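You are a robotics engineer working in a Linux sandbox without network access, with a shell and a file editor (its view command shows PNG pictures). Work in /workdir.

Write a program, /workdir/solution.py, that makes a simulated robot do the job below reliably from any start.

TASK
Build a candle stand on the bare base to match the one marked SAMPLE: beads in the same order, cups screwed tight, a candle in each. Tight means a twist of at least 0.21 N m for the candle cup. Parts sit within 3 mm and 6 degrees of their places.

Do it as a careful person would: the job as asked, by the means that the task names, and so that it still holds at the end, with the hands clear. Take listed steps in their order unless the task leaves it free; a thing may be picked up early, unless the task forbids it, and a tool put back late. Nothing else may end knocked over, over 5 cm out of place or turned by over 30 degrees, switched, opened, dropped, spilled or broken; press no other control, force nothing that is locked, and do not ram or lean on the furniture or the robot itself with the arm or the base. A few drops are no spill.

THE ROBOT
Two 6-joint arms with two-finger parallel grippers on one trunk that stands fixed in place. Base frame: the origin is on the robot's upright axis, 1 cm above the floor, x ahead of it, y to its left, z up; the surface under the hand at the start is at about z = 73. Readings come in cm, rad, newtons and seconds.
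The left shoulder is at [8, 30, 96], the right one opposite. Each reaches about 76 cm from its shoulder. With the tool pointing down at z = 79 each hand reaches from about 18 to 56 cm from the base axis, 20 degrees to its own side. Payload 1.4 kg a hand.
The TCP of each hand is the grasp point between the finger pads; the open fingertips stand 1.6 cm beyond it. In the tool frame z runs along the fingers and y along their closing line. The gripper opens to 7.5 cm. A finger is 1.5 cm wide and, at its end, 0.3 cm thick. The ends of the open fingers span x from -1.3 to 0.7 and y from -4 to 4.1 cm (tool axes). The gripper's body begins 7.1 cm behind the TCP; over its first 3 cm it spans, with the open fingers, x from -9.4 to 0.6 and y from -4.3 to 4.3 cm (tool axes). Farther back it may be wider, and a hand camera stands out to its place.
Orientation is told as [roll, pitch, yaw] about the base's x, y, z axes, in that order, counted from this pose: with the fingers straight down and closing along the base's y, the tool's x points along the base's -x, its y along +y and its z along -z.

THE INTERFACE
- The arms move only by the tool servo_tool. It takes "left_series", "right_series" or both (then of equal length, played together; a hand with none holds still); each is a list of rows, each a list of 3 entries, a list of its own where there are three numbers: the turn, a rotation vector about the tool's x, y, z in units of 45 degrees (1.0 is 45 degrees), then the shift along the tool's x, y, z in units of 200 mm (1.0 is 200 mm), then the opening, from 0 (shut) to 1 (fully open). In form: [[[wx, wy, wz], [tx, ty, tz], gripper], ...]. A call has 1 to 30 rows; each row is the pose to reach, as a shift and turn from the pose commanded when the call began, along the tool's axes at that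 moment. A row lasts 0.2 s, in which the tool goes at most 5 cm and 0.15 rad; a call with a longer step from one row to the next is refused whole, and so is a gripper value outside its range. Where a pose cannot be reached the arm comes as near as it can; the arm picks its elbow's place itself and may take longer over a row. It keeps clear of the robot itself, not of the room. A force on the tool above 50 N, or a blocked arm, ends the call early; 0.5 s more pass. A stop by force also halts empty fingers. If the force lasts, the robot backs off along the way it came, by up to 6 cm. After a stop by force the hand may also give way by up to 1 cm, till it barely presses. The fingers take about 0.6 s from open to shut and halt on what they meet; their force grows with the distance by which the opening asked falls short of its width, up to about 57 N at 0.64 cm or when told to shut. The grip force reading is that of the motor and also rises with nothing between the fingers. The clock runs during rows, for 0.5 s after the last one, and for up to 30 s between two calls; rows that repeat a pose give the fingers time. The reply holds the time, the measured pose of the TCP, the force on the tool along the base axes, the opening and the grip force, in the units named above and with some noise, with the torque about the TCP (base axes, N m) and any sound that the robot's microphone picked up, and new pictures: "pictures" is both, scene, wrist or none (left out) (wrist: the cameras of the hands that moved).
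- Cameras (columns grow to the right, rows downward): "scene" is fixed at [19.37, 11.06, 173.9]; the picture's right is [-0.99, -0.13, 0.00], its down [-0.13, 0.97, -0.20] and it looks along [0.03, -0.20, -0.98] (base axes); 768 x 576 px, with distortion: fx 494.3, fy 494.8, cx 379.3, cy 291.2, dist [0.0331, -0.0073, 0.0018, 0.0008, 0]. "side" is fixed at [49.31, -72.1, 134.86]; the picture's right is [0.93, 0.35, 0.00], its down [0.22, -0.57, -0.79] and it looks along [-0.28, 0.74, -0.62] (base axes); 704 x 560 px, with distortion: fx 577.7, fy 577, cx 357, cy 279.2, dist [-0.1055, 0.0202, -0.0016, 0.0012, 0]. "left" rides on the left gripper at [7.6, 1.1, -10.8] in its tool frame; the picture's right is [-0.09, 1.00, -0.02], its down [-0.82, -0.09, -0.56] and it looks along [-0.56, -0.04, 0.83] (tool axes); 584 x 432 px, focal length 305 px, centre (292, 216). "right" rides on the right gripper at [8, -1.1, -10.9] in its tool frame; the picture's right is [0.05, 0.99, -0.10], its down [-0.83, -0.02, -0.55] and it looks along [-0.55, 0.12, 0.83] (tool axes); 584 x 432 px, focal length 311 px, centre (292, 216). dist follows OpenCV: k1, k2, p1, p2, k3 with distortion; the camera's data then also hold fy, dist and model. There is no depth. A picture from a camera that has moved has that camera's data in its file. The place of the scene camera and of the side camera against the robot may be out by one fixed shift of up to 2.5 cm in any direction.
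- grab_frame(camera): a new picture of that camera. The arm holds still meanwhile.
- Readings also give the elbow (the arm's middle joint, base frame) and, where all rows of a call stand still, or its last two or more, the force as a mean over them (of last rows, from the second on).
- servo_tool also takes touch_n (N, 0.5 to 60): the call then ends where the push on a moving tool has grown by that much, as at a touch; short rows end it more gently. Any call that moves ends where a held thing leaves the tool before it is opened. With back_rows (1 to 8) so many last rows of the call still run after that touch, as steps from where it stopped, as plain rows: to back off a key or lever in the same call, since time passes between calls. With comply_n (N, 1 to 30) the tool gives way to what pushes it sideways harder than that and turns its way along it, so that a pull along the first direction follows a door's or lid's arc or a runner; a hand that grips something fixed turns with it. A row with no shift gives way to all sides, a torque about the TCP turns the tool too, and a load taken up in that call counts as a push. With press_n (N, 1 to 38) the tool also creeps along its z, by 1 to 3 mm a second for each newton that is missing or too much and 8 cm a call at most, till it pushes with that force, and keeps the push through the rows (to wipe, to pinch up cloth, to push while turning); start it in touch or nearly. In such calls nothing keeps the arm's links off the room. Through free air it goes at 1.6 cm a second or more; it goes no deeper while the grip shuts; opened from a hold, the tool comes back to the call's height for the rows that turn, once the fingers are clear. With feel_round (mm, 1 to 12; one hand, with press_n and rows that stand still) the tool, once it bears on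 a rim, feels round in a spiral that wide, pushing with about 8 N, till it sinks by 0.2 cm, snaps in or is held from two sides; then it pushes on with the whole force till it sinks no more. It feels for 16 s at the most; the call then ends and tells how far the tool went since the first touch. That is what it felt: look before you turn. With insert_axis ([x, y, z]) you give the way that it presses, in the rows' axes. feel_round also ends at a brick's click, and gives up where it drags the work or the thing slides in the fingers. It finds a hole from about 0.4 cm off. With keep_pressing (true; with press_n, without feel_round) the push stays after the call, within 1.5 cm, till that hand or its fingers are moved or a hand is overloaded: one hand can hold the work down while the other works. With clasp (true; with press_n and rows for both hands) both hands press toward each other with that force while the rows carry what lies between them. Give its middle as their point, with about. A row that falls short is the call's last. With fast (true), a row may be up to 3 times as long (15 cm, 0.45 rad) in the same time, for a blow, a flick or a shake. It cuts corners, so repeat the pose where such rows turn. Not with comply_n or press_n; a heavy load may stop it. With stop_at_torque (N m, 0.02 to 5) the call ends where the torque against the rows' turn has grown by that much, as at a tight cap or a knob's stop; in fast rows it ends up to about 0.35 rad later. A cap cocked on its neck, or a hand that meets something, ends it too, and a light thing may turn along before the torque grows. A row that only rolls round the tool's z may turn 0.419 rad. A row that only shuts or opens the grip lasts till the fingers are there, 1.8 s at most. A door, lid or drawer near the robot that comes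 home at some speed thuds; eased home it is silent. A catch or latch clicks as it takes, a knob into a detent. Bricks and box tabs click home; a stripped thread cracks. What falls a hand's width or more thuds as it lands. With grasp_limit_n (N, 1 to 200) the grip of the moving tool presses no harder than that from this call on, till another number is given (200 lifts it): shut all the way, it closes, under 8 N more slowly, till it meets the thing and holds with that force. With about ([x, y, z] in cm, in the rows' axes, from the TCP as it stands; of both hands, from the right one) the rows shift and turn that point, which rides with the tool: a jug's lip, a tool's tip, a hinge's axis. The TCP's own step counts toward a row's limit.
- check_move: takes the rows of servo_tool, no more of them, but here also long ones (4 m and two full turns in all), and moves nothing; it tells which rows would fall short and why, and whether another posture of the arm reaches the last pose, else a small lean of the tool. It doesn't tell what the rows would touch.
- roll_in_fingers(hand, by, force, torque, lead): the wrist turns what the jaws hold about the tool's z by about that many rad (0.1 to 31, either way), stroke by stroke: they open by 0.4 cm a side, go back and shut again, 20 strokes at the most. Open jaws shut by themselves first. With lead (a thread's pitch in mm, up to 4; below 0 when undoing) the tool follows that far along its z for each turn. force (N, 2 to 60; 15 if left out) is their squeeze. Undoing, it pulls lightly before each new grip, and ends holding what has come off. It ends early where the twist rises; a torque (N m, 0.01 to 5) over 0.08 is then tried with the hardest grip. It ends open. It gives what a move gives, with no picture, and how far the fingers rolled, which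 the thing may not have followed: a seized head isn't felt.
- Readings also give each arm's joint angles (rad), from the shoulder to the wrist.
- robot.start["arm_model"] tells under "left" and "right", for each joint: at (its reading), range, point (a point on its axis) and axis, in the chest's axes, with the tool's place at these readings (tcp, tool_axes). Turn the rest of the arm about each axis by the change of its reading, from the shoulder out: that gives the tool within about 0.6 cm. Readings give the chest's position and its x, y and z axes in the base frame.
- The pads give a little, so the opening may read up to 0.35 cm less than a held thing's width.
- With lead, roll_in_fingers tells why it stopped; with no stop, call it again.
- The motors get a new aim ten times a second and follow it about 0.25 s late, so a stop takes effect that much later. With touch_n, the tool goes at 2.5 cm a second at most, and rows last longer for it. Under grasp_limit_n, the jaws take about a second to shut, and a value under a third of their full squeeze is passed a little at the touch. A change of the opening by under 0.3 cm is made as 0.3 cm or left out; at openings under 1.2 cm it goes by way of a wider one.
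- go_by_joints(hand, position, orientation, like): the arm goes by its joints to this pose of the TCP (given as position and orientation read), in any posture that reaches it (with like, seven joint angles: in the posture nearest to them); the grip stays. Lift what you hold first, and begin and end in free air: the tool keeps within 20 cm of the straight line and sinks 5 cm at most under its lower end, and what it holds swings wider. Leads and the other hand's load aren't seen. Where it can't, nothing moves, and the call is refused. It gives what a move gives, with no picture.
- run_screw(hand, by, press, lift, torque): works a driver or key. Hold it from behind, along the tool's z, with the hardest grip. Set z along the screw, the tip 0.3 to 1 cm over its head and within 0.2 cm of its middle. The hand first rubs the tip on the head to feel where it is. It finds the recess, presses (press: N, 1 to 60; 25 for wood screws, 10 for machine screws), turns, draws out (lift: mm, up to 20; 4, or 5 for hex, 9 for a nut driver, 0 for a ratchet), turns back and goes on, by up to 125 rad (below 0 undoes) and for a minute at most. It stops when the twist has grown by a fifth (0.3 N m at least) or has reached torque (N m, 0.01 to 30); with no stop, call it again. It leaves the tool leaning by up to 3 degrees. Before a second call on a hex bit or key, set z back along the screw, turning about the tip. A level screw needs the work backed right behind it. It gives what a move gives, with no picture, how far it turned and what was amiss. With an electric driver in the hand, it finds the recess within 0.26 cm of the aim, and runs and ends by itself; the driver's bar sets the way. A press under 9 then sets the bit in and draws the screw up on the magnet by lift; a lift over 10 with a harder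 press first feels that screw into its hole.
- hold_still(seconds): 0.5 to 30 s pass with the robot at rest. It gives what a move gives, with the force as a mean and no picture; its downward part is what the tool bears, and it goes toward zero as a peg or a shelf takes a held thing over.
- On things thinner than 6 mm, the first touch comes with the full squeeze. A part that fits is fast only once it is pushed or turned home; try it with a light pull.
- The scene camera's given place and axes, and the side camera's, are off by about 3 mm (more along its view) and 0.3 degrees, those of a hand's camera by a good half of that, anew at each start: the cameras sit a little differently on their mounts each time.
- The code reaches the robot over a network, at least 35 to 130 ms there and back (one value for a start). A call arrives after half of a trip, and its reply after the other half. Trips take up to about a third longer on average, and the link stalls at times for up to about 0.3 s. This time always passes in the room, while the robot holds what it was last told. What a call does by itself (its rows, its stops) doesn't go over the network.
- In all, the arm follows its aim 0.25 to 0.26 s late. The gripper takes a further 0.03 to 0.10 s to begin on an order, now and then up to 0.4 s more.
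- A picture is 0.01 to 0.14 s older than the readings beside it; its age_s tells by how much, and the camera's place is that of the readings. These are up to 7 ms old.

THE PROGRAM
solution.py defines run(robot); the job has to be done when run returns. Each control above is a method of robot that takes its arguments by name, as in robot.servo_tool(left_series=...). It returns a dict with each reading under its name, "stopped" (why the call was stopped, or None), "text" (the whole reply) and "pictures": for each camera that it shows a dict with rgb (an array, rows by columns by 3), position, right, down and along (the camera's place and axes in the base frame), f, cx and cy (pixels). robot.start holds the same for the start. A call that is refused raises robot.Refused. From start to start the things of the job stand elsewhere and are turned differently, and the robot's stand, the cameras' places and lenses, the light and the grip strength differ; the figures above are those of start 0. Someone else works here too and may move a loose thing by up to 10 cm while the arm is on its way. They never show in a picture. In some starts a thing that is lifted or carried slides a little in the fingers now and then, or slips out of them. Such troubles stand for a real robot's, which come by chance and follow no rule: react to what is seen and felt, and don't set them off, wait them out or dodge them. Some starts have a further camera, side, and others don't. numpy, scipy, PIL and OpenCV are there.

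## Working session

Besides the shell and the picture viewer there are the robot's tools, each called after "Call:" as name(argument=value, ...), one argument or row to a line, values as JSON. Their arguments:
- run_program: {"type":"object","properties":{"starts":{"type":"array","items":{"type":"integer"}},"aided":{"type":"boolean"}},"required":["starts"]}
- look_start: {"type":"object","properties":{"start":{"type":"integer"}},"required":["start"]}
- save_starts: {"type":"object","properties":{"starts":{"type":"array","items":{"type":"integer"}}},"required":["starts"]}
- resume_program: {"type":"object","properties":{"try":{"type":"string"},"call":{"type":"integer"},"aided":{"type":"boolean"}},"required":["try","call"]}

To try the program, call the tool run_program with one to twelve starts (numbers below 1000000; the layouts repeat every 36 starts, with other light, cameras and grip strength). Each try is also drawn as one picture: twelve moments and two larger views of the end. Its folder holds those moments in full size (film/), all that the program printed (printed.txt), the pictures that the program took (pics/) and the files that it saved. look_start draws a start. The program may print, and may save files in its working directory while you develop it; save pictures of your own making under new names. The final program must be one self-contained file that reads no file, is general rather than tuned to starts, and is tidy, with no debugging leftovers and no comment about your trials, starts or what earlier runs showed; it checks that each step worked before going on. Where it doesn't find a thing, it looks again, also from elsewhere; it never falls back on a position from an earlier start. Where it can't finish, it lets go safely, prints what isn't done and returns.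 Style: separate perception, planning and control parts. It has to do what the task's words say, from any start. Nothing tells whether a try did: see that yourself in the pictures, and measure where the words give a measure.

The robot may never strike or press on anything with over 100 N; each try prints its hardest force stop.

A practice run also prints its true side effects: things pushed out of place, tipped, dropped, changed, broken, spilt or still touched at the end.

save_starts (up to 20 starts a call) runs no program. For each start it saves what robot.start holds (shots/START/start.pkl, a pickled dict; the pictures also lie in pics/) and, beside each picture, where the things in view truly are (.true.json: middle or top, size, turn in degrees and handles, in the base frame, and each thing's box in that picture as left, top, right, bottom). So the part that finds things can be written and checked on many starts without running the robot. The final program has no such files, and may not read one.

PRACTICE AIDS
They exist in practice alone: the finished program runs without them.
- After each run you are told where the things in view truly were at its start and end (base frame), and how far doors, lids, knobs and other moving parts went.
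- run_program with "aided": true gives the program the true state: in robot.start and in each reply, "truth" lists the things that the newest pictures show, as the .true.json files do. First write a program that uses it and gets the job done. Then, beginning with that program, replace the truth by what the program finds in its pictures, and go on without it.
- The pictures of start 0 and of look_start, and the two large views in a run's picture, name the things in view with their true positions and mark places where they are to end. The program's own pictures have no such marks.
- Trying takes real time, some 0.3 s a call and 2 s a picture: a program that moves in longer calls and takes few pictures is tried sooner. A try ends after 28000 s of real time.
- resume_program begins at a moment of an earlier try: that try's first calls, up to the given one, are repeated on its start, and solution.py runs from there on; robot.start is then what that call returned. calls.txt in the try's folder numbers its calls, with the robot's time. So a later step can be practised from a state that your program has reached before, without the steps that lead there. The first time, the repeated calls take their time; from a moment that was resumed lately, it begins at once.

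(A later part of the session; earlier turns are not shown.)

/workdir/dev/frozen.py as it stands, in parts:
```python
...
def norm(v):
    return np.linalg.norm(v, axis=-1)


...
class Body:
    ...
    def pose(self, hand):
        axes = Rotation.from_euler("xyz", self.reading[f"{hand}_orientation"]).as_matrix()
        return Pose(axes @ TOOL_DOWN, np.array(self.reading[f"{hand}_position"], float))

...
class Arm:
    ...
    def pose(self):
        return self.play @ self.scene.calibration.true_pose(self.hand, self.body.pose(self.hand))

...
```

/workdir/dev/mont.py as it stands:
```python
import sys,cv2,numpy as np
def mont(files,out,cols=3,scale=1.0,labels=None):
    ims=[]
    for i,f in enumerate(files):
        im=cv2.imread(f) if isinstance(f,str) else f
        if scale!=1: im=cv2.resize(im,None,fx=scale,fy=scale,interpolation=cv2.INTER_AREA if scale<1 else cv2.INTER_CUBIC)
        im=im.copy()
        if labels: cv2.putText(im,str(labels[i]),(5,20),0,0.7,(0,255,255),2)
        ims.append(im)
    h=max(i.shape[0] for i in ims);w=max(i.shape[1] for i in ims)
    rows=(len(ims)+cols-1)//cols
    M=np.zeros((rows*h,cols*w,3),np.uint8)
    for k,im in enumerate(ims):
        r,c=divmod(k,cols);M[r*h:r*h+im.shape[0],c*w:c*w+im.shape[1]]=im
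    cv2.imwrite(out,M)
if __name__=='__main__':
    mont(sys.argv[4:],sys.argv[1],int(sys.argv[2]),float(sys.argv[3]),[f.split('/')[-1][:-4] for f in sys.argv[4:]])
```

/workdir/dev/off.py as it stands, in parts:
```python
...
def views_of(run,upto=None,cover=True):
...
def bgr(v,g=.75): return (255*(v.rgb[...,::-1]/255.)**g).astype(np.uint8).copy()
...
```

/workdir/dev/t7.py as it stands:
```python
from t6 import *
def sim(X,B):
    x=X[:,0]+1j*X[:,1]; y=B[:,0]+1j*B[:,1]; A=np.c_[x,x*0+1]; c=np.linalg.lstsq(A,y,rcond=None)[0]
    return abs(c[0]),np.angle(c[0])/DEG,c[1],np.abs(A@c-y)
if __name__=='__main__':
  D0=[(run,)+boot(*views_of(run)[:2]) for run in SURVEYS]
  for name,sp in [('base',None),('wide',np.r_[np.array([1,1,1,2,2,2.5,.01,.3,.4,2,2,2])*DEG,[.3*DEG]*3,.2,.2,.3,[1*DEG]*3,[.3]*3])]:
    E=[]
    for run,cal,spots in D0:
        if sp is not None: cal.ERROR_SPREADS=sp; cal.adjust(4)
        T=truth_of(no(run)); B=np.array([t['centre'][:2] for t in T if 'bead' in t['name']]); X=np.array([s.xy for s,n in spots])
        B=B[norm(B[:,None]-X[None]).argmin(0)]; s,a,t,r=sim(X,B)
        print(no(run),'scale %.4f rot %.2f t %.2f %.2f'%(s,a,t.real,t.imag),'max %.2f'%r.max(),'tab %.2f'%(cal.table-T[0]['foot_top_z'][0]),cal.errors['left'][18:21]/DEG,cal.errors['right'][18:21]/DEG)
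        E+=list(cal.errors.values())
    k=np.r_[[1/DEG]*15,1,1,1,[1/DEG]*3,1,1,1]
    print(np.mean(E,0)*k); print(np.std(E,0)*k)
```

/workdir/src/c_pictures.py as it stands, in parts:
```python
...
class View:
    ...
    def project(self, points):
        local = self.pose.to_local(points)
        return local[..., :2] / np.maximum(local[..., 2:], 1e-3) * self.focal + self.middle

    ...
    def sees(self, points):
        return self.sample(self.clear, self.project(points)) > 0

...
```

```bash
cd /workdir && cat src/d2_scene.py
```

```text
class TableMap:
    """The table from above, put together from many views, in logs of the wood's own colour."""

    CELL = 0.3
    CORNER = np.array([8.0, -55.0])
    SIZE = (290, 430)

    def __init__(self, views, level, on_table):
        """on_table holds points that are known to lie over the table."""
        self.cells = self.CORNER + self.CELL * np.moveaxis(np.indices(self.SIZE), 0, -1)
        known = np.zeros(self.SIZE, np.uint8)
        cv2.fillConvexPoly(known, cv2.convexHull(self.index(on_table)[:, ::-1].astype(np.int32)), 1)
        points = np.dstack([self.cells, np.full(self.SIZE, level)])
        layers = []
        for view in views:
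            seen = view.sees(points) & (unit(view.pose.p - points)[..., 2] > 0.4)
            if np.sum(seen * known) > 300:
                tones = np.log(view.colours(points) + 6).astype(np.float32)
                tones -= np.percentile(tones[seen * known > 0], 60, axis=0)
                layers.append(np.where(seen[..., None], tones, np.inf))
        layers = np.sort(layers, axis=0)
        count = np.isfinite(layers[..., 0]).sum(axis=0)
        tones = np.take_along_axis(layers, (count // 2)[None, :, :, None], axis=0)[0]
        tones[count == 0] = 0
        self.beyond = self.CELL * ndimage.distance_transform_edt(known == 0)
        self.wood = woodness(tones) * (count > 0)
        self.dark = np.clip(-tones[..., 0] / 0.5, 0, 1) * (1 - self.wood)
        self.white = np.clip(tones[..., 2] / 0.4, 0, 1) * (1 - self.wood)

    def index(self, points):
        return (np.asarray(points)[..., :2] - self.CORNER) / self.CELL

    def at(self, layer, points):
        return View.sample(layer, self.index(points)[..., ::-1])

    def wood_round(self, point):
        return np.mean(self.at(self.wood, point + 3.5 * heading(np.arange(24) * 15 * DEG)[:, :2]))

    def patches(self, explained):
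        """The middles of the small things on the wood that aren't explained."""
        wood = np.maximum(self.wood, explained).astype(np.float32)
        contrast = cv2.GaussianBlur(wood, (0, 0), 10) - cv2.GaussianBlur(wood, (0, 0), 3.5)
        peaks = (contrast > 0.12) & (contrast == ndimage.maximum_filter(contrast, 13))
        ring = 4.6 * heading(np.arange(24) * 15 * DEG)[:, :2]
        return [xy for xy in self.cells[peaks] if np.mean(self.at(wood, xy + ring) > 0.4) > 0.7]

    def find_plates(self, labelled, away_from=None):
        """The likeliest spots of a dark plate with wood round it, with or without a white label."""
        def mean(layer, region):
            return cv2.filter2D(layer, -1, region / region.sum(), borderType=cv2.BORDER_CONSTANT)

        offsets = self.CELL * np.moveaxis(np.mgrid[-47:48, -47:48], 0, -1)
        allowed = plate_distance(away_from, self.cells) > 3 if away_from else 1
        best, yaws = np.zeros(self.SIZE), np.zeros(self.SIZE)
        for yaw in np.arange(0, 360 if labelled else 180, 4) * DEG:
            x, y = np.moveaxis(offsets @ turn(yaw * UP)[:2, :2], -1, 0)
            out = np.maximum(np.abs(x) - PLATE[0], np.abs(y) - PLATE[1])
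            plain = ~((np.abs(x) < 5.5) & (y > 1.5) & labelled)
            score = mean(self.dark, plain & (out < 0)) * mean(self.wood, plain & (out > 0) & (out < 1.8)) * allowed
            if labelled:
                score *= mean(self.white, (np.abs(x) < 4.5) & (np.abs(y - 4.2) < 1.5))
            yaws[score > best] = yaw
            best = np.maximum(best, score)
        peaks = (best > max(0.2, 0.65 * best.max())) & (best == ndimage.maximum_filter(best, 31))
        log('plate', labelled, best[peaks])  #DBG
        return [Spot(xy, yaw) for xy, yaw in zip(self.cells[peaks], yaws[peaks])]

    def clutter(self, explained):
        """Posts (x, y, radius, height) for pale things that aren't explained; wide ones count as tall."""
        mask = ndimage.binary_opening((self.white > 0.5) & ~explained, iterations=2)
        mask = ndimage.binary_fill_holes(ndimage.binary_closing(mask, iterations=5))
        depth = self.CELL * ndimage.distance_transform_edt(mask)
        blobs, count = ndimage.label(mask)
        small = np.array(ndimage.maximum(depth, blobs, np.arange(count + 1)))[blobs[::5, ::5]] < 4
        deepest = ndimage.maximum_filter(depth, 5)[::5, ::5]
        used = (depth[::5, ::5] > 0) & (deepest < 7)
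        return np.c_[self.cells[::5, ::5][used], np.full(used.sum(), 1.1), np.where(small, 4, 4 + 4 * deepest)[used]]


def woodness(tones):
    """1 for the wood's own colour, in light or in shade, down to 0 for any other."""
    light = tones.mean(axis=-1)
    return np.exp(-(norm(tones - light[..., None]) / 0.18) ** 2 - (light / 0.8) ** 2)


def plate_distance(spot, points):
    """How far points lie outside a stand's plate."""
    local = (np.asarray(points)[..., :2] - spot.xy) @ turn(spot.yaw * UP)[:2, :2]
    return norm(np.maximum(np.abs(local) - PLATE[:2], 0))


@dataclass(eq=False)
class Part:
    """A loose part on the table. One that lies on its side points toward its spot's yaw."""
    kind: str
    spot: Spot
    lying: bool = False
    score: float = 1.0

    @property
    def shape(self):
        return Lying(SHAPES[self.kind], self.spot.yaw) if self.lying else SHAPES[self.kind]


def in_plain_sight(eye, foot, height, posts):
    """Whether none of the posts (x, y, radius, top) stands between the eye and an upright thing."""
    discs = np.vstack([np.c_[posts[:, :2], foot[2] + share * (posts[:, 3] - foot[2]), posts[:, 2] + 1.0]
                       for share in (0.2, 0.4, 0.6, 0.8, 1.0)])
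    return unhidden(foot + np.outer([0.3, 1.0], height * UP), eye, discs[discs[:, 2] < eye[2] + 2]).all()


def cluster(points, radius):
    """Lists of the indices of points that lie together."""
    labels = fclusterdata(points, radius, "distance", method="average") if len(points) > 1 else [1] * len(points)
    return [np.flatnonzero(np.equal(labels, label)) for label in np.unique(labels)]


def common_shift(first, second, most=4.5):
    """The small shift that lays the most groups of the second points on groups of the first."""
    first, second = ([points[members].mean(axis=0) for members in cluster(points, 1.0) if len(members) > 1]
                     for points in (first, second))
    shifts = [a - b for a in first for b in second if norm(a - b) < most]
    return max(shifts, key=lambda shift: np.sum(norm(shifts - shift) < 1.0) - norm(shift) / most, default=0.0)


def bead_tint(view, centre, stacked):
    """A bead's colour as log r/g and log g/b, or None where the view doesn't show it."""
    rises = (0.0, 0.25) if stacked else (0.3, 0.55, 0.8)
    around = heading(bearing(view.pose.p - centre) + np.linspace(-0.7, 0.7, 7))
    points = np.array([centre + np.sqrt(1.9 - rise ** 2) * around + rise * UP for rise in rises])
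    if not view.sees(points).all() or (stacked and unit(view.pose.p - centre)[2] > 0.72):
        return None
    return -np.diff(np.median(np.log(view.colours(points).reshape(-1, 3) + 4), axis=0))


def bead_kinds(views, centres, stacked=False):
    """The kind of each bead (None if unseen), allowing for a colour cast that they share."""
    seen = [[tint for view in views if (tint := bead_tint(view, centre, stacked)) is not None]
            for centre in centres]
    tints = {k: np.median(each, axis=0) for k, each in enumerate(seen) if each}
    cast, kinds = np.zeros(2), {}
    for _ in range(3):
        kinds = {k: min(BEAD_TINTS, key=lambda kind: norm(tint - cast - BEAD_TINTS[kind]))
                 for k, tint in tints.items()}
        cast = np.median([cast] + [tint - BEAD_TINTS[kinds[k]] for k, tint in tints.items()], axis=0)
    return [kinds.get(k) for k in range(len(centres))]


class Scene:
    """What is known of the table: the loose parts, the base with its stacks, and the sample."""

    FULL = [["pearl"] * count + ["cup", "candle"] for count in ROD_BEADS]  # any full stand, by its shape
    STANDING = [Part(kind, Spot(None)) for kind in ("pearl", "cup", "candle")]  # one bead stands for all
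    LYING = [Part(kind, Spot(None, yaw * DEG), True) for kind in ("pearl", "crystal", "candle")
             for yaw in (range(0, 180, 10) if kind in BEAD_TINTS else range(0, 360, 5))]

    def __init__(self, chains, table):
        self.calibration = Calibration(chains, table)
        self.parts, self.stacks = [], [[] for _ in ROD_BEADS]
        self.base = self.sample = self.map = self.clutter = self.room = None
        self.on_table, self.recent = [], []

    @property
    def table(self):
        return self.calibration.table

    @property
    def scale(self):
        return self.calibration.scale

    def foot(self, spot):
        return np.r_[spot.xy, self.table]

    def pose_of(self, part):
        lie = part.shape.pose if part.lying else Pose(np.eye(3), np.zeros(3))
        return Pose(lie.R, self.foot(part.spot) + self.scale * lie.p)

    def on_stand(self, spot, points):
        return self.calibration.frame(spot).to_world(self.scale * np.asarray(points))

    def _spot_tops(self, views, ways, least):
        """(view, pixel of the top's middle, way) of all that looks like a part resting in one of these ways."""
        tops = []
        for view in views:
            rated = []
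            for way in ways:
                for foot in spot_standing(view, way.shape, self.table, self.scale):
                    foot, match = match_standing(view, way.shape, foot, self.scale)
                    if match.score > least and match.seen > 0.8:
                        rated.append((match.score, view.project(foot + self.scale * way.shape.height * UP), way))
            tops += [(view, pixel, way) for score, pixel, way in rated
                     if not any(other > score and norm(at - pixel) < 8 for other, at, _ in rated)]
        return tops

    def _places(self, tops):
        """Where the tops stand on the table; a third number keeps the ways of resting far apart."""
        ways = [way for _, _, way in tops]
        return np.reshape([np.r_[view.on_level(pixel, self.table + self.scale * way.shape.height)[:2], 99 * ways.index(way)]
                           for view, pixel, way in tops], (-1, 3))

    def calibrate(self, views):
        """A first calibration from the fingers and the loose parts: of each hand alone, then of both."""
        for hand in HANDS:
            self.calibration.camera_shifts[hand] = match_fingers([view for view in views if view.hand == hand])
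        tops = self._spot_tops(views, self.STANDING, 0.42)
        if len(tops) < 20:
            raise Setback("too few parts were seen")
        right = np.array([view.hand == "right" for view, _, _ in tops])
        for radius, together in ((2.5, False), (2.0, False), (2.0, True), (1.5, True), (1.0, True)):
            places = self._places(tops)
            shift = common_shift(places[~right], places[right]) if together else 50 * UP
            self.calibration.sightings = {}
            for members in cluster(places + right[:, None] * shift, radius):
                spot = Spot(places[members, :2].mean(axis=0))
                for view, pixel, way in (tops[k] for k in members if len(members) > 1):
                    self.calibration.note_point(view, spot, way.shape.height * UP, pixel)
            self.calibration.adjust(5)
            for view in views:
                self.calibration.aim(view)
        self.calibration.sightings = {}

    def in_view(self, view, part):
        sight = view.pose.p - self.foot(part.spot)
        return view.sees(self.foot(part.spot) + part.shape.height * UP) and norm(sight) < max(30, 2.5 * sight[2])

    def sight_part(self, view, part, reach=0.3, keep=True):
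        """How well the view shows the part at its spot, or None if that is out of sight."""
        foot, top = self.foot(part.spot), part.shape.height * UP
        if not self.in_view(view, part):
            return None
        found, match = match_standing(view, part.shape, foot, self.scale, reach)
        if match.seen < 0.75:
            return None
        score = match.score if norm(found - foot) < reach + max(0.15, 0.008 * norm(view.pose.p - foot)) else 0.0
        if keep and score > 0.4:
            error = 0.4 if part.kind in BEAD_TINTS else 0.7
            self.calibration.note_point(view, part.spot, top, view.project(found + self.scale * top), error)
        return score

    def sight_stand(self, view, spot, stacks, reach=0.3):
        """How well the view shows a stand at its spot, or None if that is out of sight."""
        frame = self.calibration.frame(spot)
        outline = stand_outline(stacks, frame.to_local(view.pose.p) / self.scale)

        def outline_at(change):
            return outline.placed(Pose(turn(change[3] * UP) @ frame.R, frame.p + change[:3]),
                                  self.scale + change[4])

        if view.trace(outline_at(np.zeros(5)))[2].sum() < 0.6:
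            return None
        match = match_outline(view, outline_at, [reach + 0.2, reach + 0.2, 0.2, 0.05 * reach, 0.03 * reach],
                              reach * view.focal / norm(frame.p - view.pose.p))
        if match.score > 0.35:
            used = match.weights > 0.3 * outline.weights
            normals = match.normals[used] * 2.5 * np.sqrt(match.weights[used, None])
            self.calibration.note(view, Sighting(spot, outline.points[used], match.pixels[used], normals))
        return match.score

    def _rate(self, views, parts):
        """Scores the parts by how well the views show them, and sorts them by that."""
        scores = [[self.sight_part(view, part, 0.15, keep=False) for part in parts] for view in views]
        for part, column in zip(parts, zip(*scores)):
            column = [score for score in column if score is not None]
            part.score = (sum(column) + 0.2) / (len(column) + 1)
        return sorted(parts, key=lambda part: -part.score - 0.06 * part.lying)

    def _standing(self, tops):
        """An upright part for each group of tops."""
        places = self._places(tops)
        return [Part(tops[members[0]][2].kind, Spot(np.median(places[members, :2], axis=0)))
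                for members in cluster(places, 0.7)]

    def _lying(self, views, points):
        """The lying part that fits all views best near each of these points."""
        steps = np.arange(-1.2, 1.21, 0.15)
        shifts = np.array([(x, y, 0.0) for x in steps for y in steps])
        rates = np.zeros((len(points), len(self.LYING), len(shifts)))
        for view, (n, xy) in itertools.product(views, enumerate(points)):
            for k, way in enumerate(self.LYING if self.in_view(view, Part("pearl", Spot(xy))) else ()):
                outline = outline_of(way.shape, Pose(np.eye(3), np.r_[xy, self.table]), self.scale, view)
                rates[n, k] += view.rate_shifts(outline, shifts) / outline.weights.sum()
        best = [np.unravel_index(each.argmax(), each.shape) for each in rates]
        return [replace(self.LYING[k], spot=Spot(xy + shifts[m, :2], self.LYING[k].spot.yaw))
                for xy, (k, m) in zip(points, best)]

    def _choose(self, views, found):
        """Those of the parts that the views agree on, the clearest first."""
        parts = []
        for part in self._rate(views, found):
            if part.score > 0.285 + 0.06 * part.lying and all(norm(part.spot.xy - other.spot.xy) > 2.5 for other in parts):
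                parts.append(part)
        beads = [part for part in parts if part.kind in BEAD_TINTS]
        centres = [self.foot(bead.spot) + bead.shape.height / 2 * UP for bead in beads]
        for bead, kind in zip(beads, bead_kinds(views, centres)):
            bead.kind = kind
        return [part for part in parts if part.kind]

    def search_stand(self, views, spot, stacks, reach=1.25, step=0.25):
        """The score and the spot, near a rough one, at which a stand's edges fit the views best."""
        steps = np.arange(-reach, reach + step / 2, step)
        shifts = np.array([(x, y, 0.0) for x in steps for y in steps])
        swings = np.linspace(-0.085, 0.085, 2 * int(0.7 * reach / step) + 1) * reach
        scores, total = np.zeros((len(swings), len(shifts))), 0.1 * len(views)
        frame = self.calibration.frame(spot)
        for view in views:
            outline = stand_outline(stacks, frame.to_local(view.pose.p) / self.scale)
            for k, swing in enumerate(swings):
                placed = outline.placed(Pose(turn(swing * UP) @ frame.R, frame.p), self.scale)
                if (shown := view.trace(placed)[2].sum()) > 0.6:
                    scores[k] += view.rate_shifts(placed, shifts)
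                    total += shown / len(swings)
        k, n = np.unravel_index(scores.argmax(), scores.shape)
        if len(views) > 1: log('stand %.2f' % (scores.max() / total))  #DBG
        return scores.max() / total, Spot(spot.xy + shifts[n, :2], spot.yaw + swings[k])

    def _find_stand(self, views, stacks, labelled, away_from=None):
        spots = self.map.find_plates(labelled, away_from)
        if self.base and not labelled:  # the base's ends look alike, so the smaller turn is taken
            spots = [Spot(spot.xy, self.base.yaw + wrap(spot.yaw - self.base.yaw, np.pi)) for spot in spots]
        rated = [self.search_stand(views, spot, stacks) for spot in spots]
        score, spot = max(rated, key=lambda pair: pair[0], default=(0, None))
        if score < (0.17 if labelled else 0.25):
            return None
        for reach in (0.8, 0.3):
            for view in views:
                self.sight_stand(view, spot, stacks, reach)
            self.calibration.adjust()
        return spot

    def _loose_parts(self, views, tops, needed):
        """The parts on the table. Lying ones are looked for where fewer stand upright than are needed."""
        def on_the_table(found):
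            return [part for part in self._choose(views, found)
                    if (part.score > 0.42 or self.map.wood_round(part.spot.xy) > 0.4)
                    and min(plate_distance(stand, part.spot.xy) for stand in (self.sample, self.base)) > 0.8]

        parts, cells = on_the_table(self._standing(tops)), self.map.cells
        clear = [part for part in parts if part.score > 0.5]
        if not collections.Counter(needed) - collections.Counter(part.kind for part in clear):
            return parts
        explained = (plate_distance(self.base, cells) < 0.5) | (plate_distance(self.sample, cells) < 3)
        for part in clear:
            explained |= norm(cells - part.spot.xy) < 2.4
        found = on_the_table(parts + self._lying(views, self.map.patches(explained)))
        parts = [part for part in found if not part.lying]
        for part in found:
            if part.lying and sum(other.kind == part.kind for other in parts) < needed.count(part.kind):
                parts.append(part)
        return parts

    def survey(self, views, needed=()):
        """Finds the parts, the base, the sample and the clutter anew. needed lists the kinds to expect."""
        for view in list(self.calibration.sightings):
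            self.calibration.forget(view)
        for view in views:
            self.calibration.aim(view)
        tops, self.recent = self._spot_tops(views, self.STANDING, 0.33), []
        first = self._choose(views, self._standing(tops))
        for view, part in itertools.product(views, first):
            self.sight_part(view, part)
        self.on_table += [part.spot.xy for part in first if part.score > 0.42]
        self.map = TableMap(views, self.table + PLATE[2], np.array(self.on_table))
        sample = self._find_stand(views, self.FULL, labelled=True)
        base = self._find_stand(views, self.stacks, labelled=False, away_from=sample)
        if not (sample and base):
            raise Setback("the base and the sample weren't both found")
        self.sample, self.base = sample, base
        self.parts = self._loose_parts(views, tops, needed)
        for part, same in itertools.product(self.parts, first):
            if not part.lying and norm(same.spot.xy - part.spot.xy) < 0.3:
                part.spot = same.spot
        movable = plate_distance(self.base, self.map.cells) < 2
        for part in self.parts:
            movable |= norm(self.map.cells - part.spot.xy) < (4.5 if part.kind == "candle" else 3.2)
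        self.clutter = self.map.clutter(movable | (plate_distance(self.sample, self.map.cells) < 4))
        wood = cv2.GaussianBlur(self.map.wood, (0, 0), 1.5)
        bare = np.where(self.map.beyond < 2, movable | (wood > 0.4), (wood > 0.65) & (self.map.beyond < 14))
        bare |= plate_distance(self.base, self.map.cells) < 1.5
        self.room = self.map.CELL * ndimage.distance_transform_edt(bare).astype(np.float32)

    def read_sample(self, views):
        """The kinds of beads on each of the sample's rods, from the bottom up."""
        seats = [seat_of(rod, level) for rod, count in enumerate(ROD_BEADS) for level in range(count)]
        kinds = iter(bead_kinds(views, self.on_stand(self.sample, seats + ROUND_BEAD.height / 2 * UP), True))
        return [[next(kinds) for _ in range(count)] for count in ROD_BEADS]

    def sight_stacked(self, view, rod, level, kind):
        """How well the view shows a part of that kind in its seat on the base."""
        seat = self.on_stand(self.base, seat_of(rod, level))
        found, match = match_standing(view, SHAPES[kind], seat, self.scale, 0.25)
        return match.score * (match.seen > 0.6) * (norm(found - seat) < 0.35)

    def align(self, view, reach=2.5):
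        """Shifts a view sideways so that the known things in it fit best together."""
        outlines = [outline_of(part.shape, Pose(np.eye(3), self.foot(part.spot)), self.scale, view, 16)
                    for part in self.parts if self.in_view(view, part)]
        for spot, stacks in ((self.base, self.stacks), (self.sample, self.FULL)):
            if spot:
                frame = self.calibration.frame(spot)
                outlines.append(stand_outline(stacks, frame.to_local(view.pose.p) / self.scale).placed(frame, self.scale))
        steps = np.arange(-reach, reach + 0.01, 0.1)
        shifts = np.array(list(itertools.product(steps, steps))) @ view.pose.R[:, :2].T
        votes = -0.02 * norm(shifts)
        for outline in outlines:
            if (shown := view.trace(outline)[2].sum()) > 0.6:
                rates = np.maximum(view.rate_shifts(outline, shifts) / max(shown, 1.5) - 0.15, 0)
                votes += ndimage.maximum_filter(rates.reshape(len(steps), -1), 5).ravel() + 0.3 * rates
        log('   align', shifts[np.argmax(votes)], '%.2f' % votes.max())  #DBG
        view.pose = view.pose.shifted(-shifts[np.argmax(votes)])

    def update(self, view, new_posture, base_shift=0.0, pivot=None):
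        """Takes in a new view of the things that are known. Returns how well each one showed.

        A touch may have moved the base by base_shift, and turned it clockwise about the rod pivot.
        """
        if new_posture:
            self.align(view)
        if base_shift:
            guesses = [self.base]
            if pivot is not None:
                axis = self.on_stand(self.base, ROD_FEET[pivot])[:2]
                guesses += [Spot(axis + turn(angle * UP)[:2, :2] @ (self.base.xy - axis), self.base.yaw + angle)
                            for angle in np.arange(-7, -50, -7) * DEG]
            score, spot = max((self.search_stand([view], guess, self.stacks, base_shift, 0.1) for guess in guesses),
                              key=lambda pair: pair[0])
            self.base = spot if score > 0.15 else self.base
        scores = {part: self.sight_part(view, part, 0.6) for part in self.parts}
        if self.base:
            scores[self.base] = self.sight_stand(view, self.base, self.stacks, 0.2 if base_shift else 0.5)
        self.sight_stand(view, self.sample, self.FULL, 0.5)
        self.recent.append(view)
        if len(self.recent) > 20:
            self.calibration.forget(self.recent.pop(0))
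        self.calibration.adjust(3 if new_posture else 2, trusted=view)
        return scores

    def posts(self, leave_out=()):
        """Everything that stands on the table, as upright posts (x, y, radius, top)."""
        posts = [np.r_[part.spot.xy, self.scale * part.shape.radius, self.scale * part.shape.top]
                 for part in self.parts if part not in leave_out]
        plate = [(x, y, 1.5, PLATE[2]) for x in np.linspace(-10.4, 10.4, 10) for y in (-2.6, 0, 2.6)]
        stands = {self.sample: plate + [(x, 4.6, 2.2, 3.5) for x in (-3.5, 0, 3.5)]
                  + [(x, 0, 2.2, tip + 7.5) for x, tip in zip(ROD_FEET[:, 0], ROD_TIPS)]}
        if self.base and self.base not in leave_out:
            stands[self.base] = list(plate)
            for rod in set(range(len(ROD_BEADS))) - set(leave_out):
                stands[self.base].append((ROD_FEET[rod, 0], 0, 0.7, ROD_TIPS[rod]))
                stands[self.base] += [(ROD_FEET[rod, 0], 0, SHAPES[kind].radius, seat_of(rod, level)[2] + SHAPES[kind].top)
                                      for level, kind in enumerate(self.stacks[rod])]
        for spot, local in stands.items():
            posts += [np.r_[self.on_stand(spot, (x, y, 0))[:2], self.scale * radius, self.scale * top]
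                      for x, y, radius, top in local]
        return np.vstack([posts, self.clutter]) + [0, 0, 0, self.table]
```

```bash
cd /workdir && cat dev/off.py dev/t9.py dev/pm2.py; grep -n "SURVEY\|SETBACK" runs/028_start31/out.txt | cut -c1-200
```

```text
import sys; sys.path.insert(0,'/workdir/dev')
from harness import *
S=load()
from S import *
from mont import mont
def views_of(run,upto=None,cover=True):
    L=read(run); last={}; V=[]
    class R: start=L[0][2]
    b=Body(R) if not L[0][2]['t'] else pickle.load(open(sorted(glob.glob(run+'/ck*.pkl'))[0],'rb')).body
    for n,(name,kw,rep) in enumerate(L):
        if upto and len(V)>=upto: break
        if name=='grab_frame':
            h=kw['camera']
            if h in HANDS:
                v=View(rep['pictures'][h],h,b.mounts[h],b.joints(h)); v.width=b.width(h); cover and (v.cover_shelf(b.chains[h].shelf),v.cover_fingers(v.width)); v.n=n; v.truth=rep.get('truth'); V.append(v)
        else: b.reading.update(rep)
    return b,V,L
def truth_of(n):
    import json
    T={}
    for f in glob.glob(f'/workdir/shots/{n%36}/pics/*.true.json'):
        for t in json.load(open(f))['things']: T[(t['name'],tuple(t['centre']))]=t
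    return list(T.values())
def no(run): return int(run.split('start')[-1])
def bgr(v,g=.75): return (255*(v.rgb[...,::-1]/255.)**g).astype(np.uint8).copy()
def draw(im,v,o,col=(0,255,0),k=1,org=(0,0)):
    px,n,w=v.trace(o)
    for p in px[w>0]: cv2.circle(im,tuple(np.round(((p-org+.5)*k-.5)*16).astype(int)),8 if k==1 else 20,col,-1,cv2.LINE_AA,4)
SURVEYS=['runs/009_start0','runs/009_start2']+sorted(glob.glob('runs/010_*'))+sorted(glob.glob('runs/01[78]_*'))
def upgrade(j,run):
    c=j.scene.calibration
    if len(c.errors['left'])==30:
        b,V,L=views_of(run,30,False); c.camera_shifts={}
        for h in HANDS:
            e=c.errors[h]; c.camera_shifts[h]=match_fingers([v for v in V if v.hand==h])
            c.errors[h]=np.r_[e[:12],e[24:],np.zeros(12),e[12:15],e[15:18]-b.mounts[h].R.T@c.camera_shifts[h],e[18:24]]
    return j
def ck(run,n): return upgrade(pickle.load(open('%s/ck%s.pkl'%(run,n),'rb')),run)
from t7 import *
def do(run):
    b,V,L=views_of(run,None if run<'runs/011' else 22 if run<'runs/018' else 30); sc=Scene(b.chains,74.); t=time.time(); sc.calibrate(V); sc.survey(V); T=truth_of(no(run))
    B=np.array([t['centre'][:2] for t in T if 'bead' in t['name']]); X=np.array([p.spot.xy for p in sc.parts if p.kind in BEAD_TINTS][:7])
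    s,a,t0,r=sim(X,B[norm(B[:,None]-X[None]).argmin(0)]); tr=lambda p:(lambda z:np.array([z.real,z.imag]))(s*np.exp(1j*a*DEG)*complex(*p)+t0)
    good={};bad=[];err=0
    for p in sc.parts:
        tt=min(T,key=lambda t:norm(tr(p.spot.xy)-t['centre'][:2])); d=norm(tr(p.spot.xy)-tt['centre'][:2])
        if d<.6 and p.kind in tt['name'].replace('candle cup','cup'): good.setdefault(p.kind,[]).append(p.score); err=max(err,d)
        else: bad.append('%s%s %.2f'%(p.kind,np.round(p.spot.xy),p.score))
    tb=[t for t in T if 'bare' in t['name']][0]
    print(no(run),'%.0fs'%(time.time()-t),sum(map(len,good.values())),' '.join('%s %.2f'%(k[:3],min(v)) for k,v in sorted(good.items())),'err %.2f'%err,'base %.2f %.1f'%(norm(tr(sc.base.xy)-tb['centre'][:2]),wrap(sc.base.yaw/DEG+a-tb['yaw'],180)),'sc %.3f'%(sc.scale*s/(max(tb['size'])/23.1)),
      '/'.join(''.join((k or '?')[0] for k in r) for r in sc.read_sample(V)),bad[:3])
    return sc,V,max(tb['size'])/23.1/s
if __name__=='__main__':
    ims=[]
    S.log=lambda *a:print(a[0][6:],end=' ') if a[0].startswith('stand') and float(a[0][6:])>.2 else 0
    for run in SURVEYS[int(sys.argv[1])::2]:
        try: sc,V,_=do(run)
        except Exception as e: print(run,"ERR",repr(e)); continue
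        for v in V: del v.truth

        pickle.dump((sc,V,_),open('/tmp/sc%s.pkl'%run[5:],'wb'))
import sys,glob,os,cv2; sys.path.insert(0,'/workdir/dev')
from mont import mont
run='runs/'+sys.argv[1]; N=list(map(int,sys.argv[2:]))
G=[int(l.split()[0]) for l in open(run+'/calls.txt') if 'grab_frame' in l]
F=sorted([f for f in glob.glob(run+'/pics/*.png') if not os.path.basename(f).startswith('000_')],key=lambda f:int(os.path.basename(f).split('_')[0]))
sel=[(n,f) for n,f in zip(G,F) if n in N]
mont([cv2.imread(f) for n,f in sel],'view/a.png',3,1,[n for n,f in sel])
5:SURVEY #66 14 ca0.79 ca0.78 ca0.72 me0.67 pe0.66 cu0.60 pe0.60 cu0.59 me0.58 pe0.58 cr0.58 cu0.57 cr0.57 cr0.53 cpcc/mpcmcc/cpcc tb 74.47 sc 1.014
359:SETBACK the left arm stopped: stopped in row 9 (left hand): the held thing left the tool; the commanded pose is now the measured one
364:SURVEY #456 5 ca0.79 ca0.78 ca0.78 cu0.59 cu0.54 cpcc/mpcmcc/cpcc tb 74.72 sc 1.014
389:SETBACK the left arm stopped: stopped in row 6 (left hand): the held thing left the tool; the commanded pose is now the measured one
394:SURVEY #540 4 ca0.79 ca0.79 ca0.77 cu0.57 cpcc/mpcmcc/cpcc tb 74.59 sc 1.014
481:SETBACK no cup was found
486:SURVEY #697 3 ca0.79 ca0.76 ca0.75 cpcc/mpcmcc/cpcc tb 74.54 sc 1.014
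488:SETBACK no cup was found
493:SURVEY #763 3 ca0.79 ca0.78 ca0.77 cpcc/mpcmcc/cpcc tb 74.53 sc 1.014
495:SETBACK no cup was found
500:SURVEY #829 3 ca0.79 ca0.78 ca0.76 cpcc/mpcmcc/cpcc tb 74.60 sc 1.014
502:SETBACK no cup was found
507:SURVEY #895 3 ca0.80 ca0.76 ca0.76 cpcc/mpcmcc/cpcc tb 74.57 sc 1.014
509:SETBACK no cup was found
```

```bash
cd /workdir && cat > dev/t70.py <<'E'
from off import *
run='runs/028_start31'
b,V,L=views_of(run)
last=None
for v in V:
    T=v.truth; T=T['things'] if isinstance(T,dict) else T or []
    for t in T:
        if 'cup' in t['name'] and norm(np.array(t['centre'][:2])-[43,27])<4:
            s=(t['centre'],t['yaw'],t.get('tilt'),t['size'])
            if s!=last: print(v.n,s); last=s
ims=[]
for v in V:
    if 480<v.n<700:
        p=np.array([42.9,28,75.5])
        if v.sees(p) and norm(v.pose.p-p)<45:
            x,y=v.project(p).astype(int)
            im=cv2.copyMakeBorder(bgr(v),50,50,50,50,0)[y:y+100,x:x+100]
            ims.append(cv2.resize(im,None,fx=3,fy=3,interpolation=cv2.INTER_CUBIC))
mont(ims[:15],'view/a.png',5,1)
E
python3 dev/t70.py
```

```text
6 ([44.0, 26.8, 75.7], 108.0, 0, [3.8, 3.8, 2.6])
396 ([43.5, 25.2, 75.7], 114.0, 0, [3.8, 3.8, 2.6])
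471 ([43.5, 25.0, 75.7], 114.0, 0, [3.8, 3.8, 2.6])
480 ([43.3, 28.0, 76.1], 112.0, 51, [3.8, 3.8, 2.6])
```

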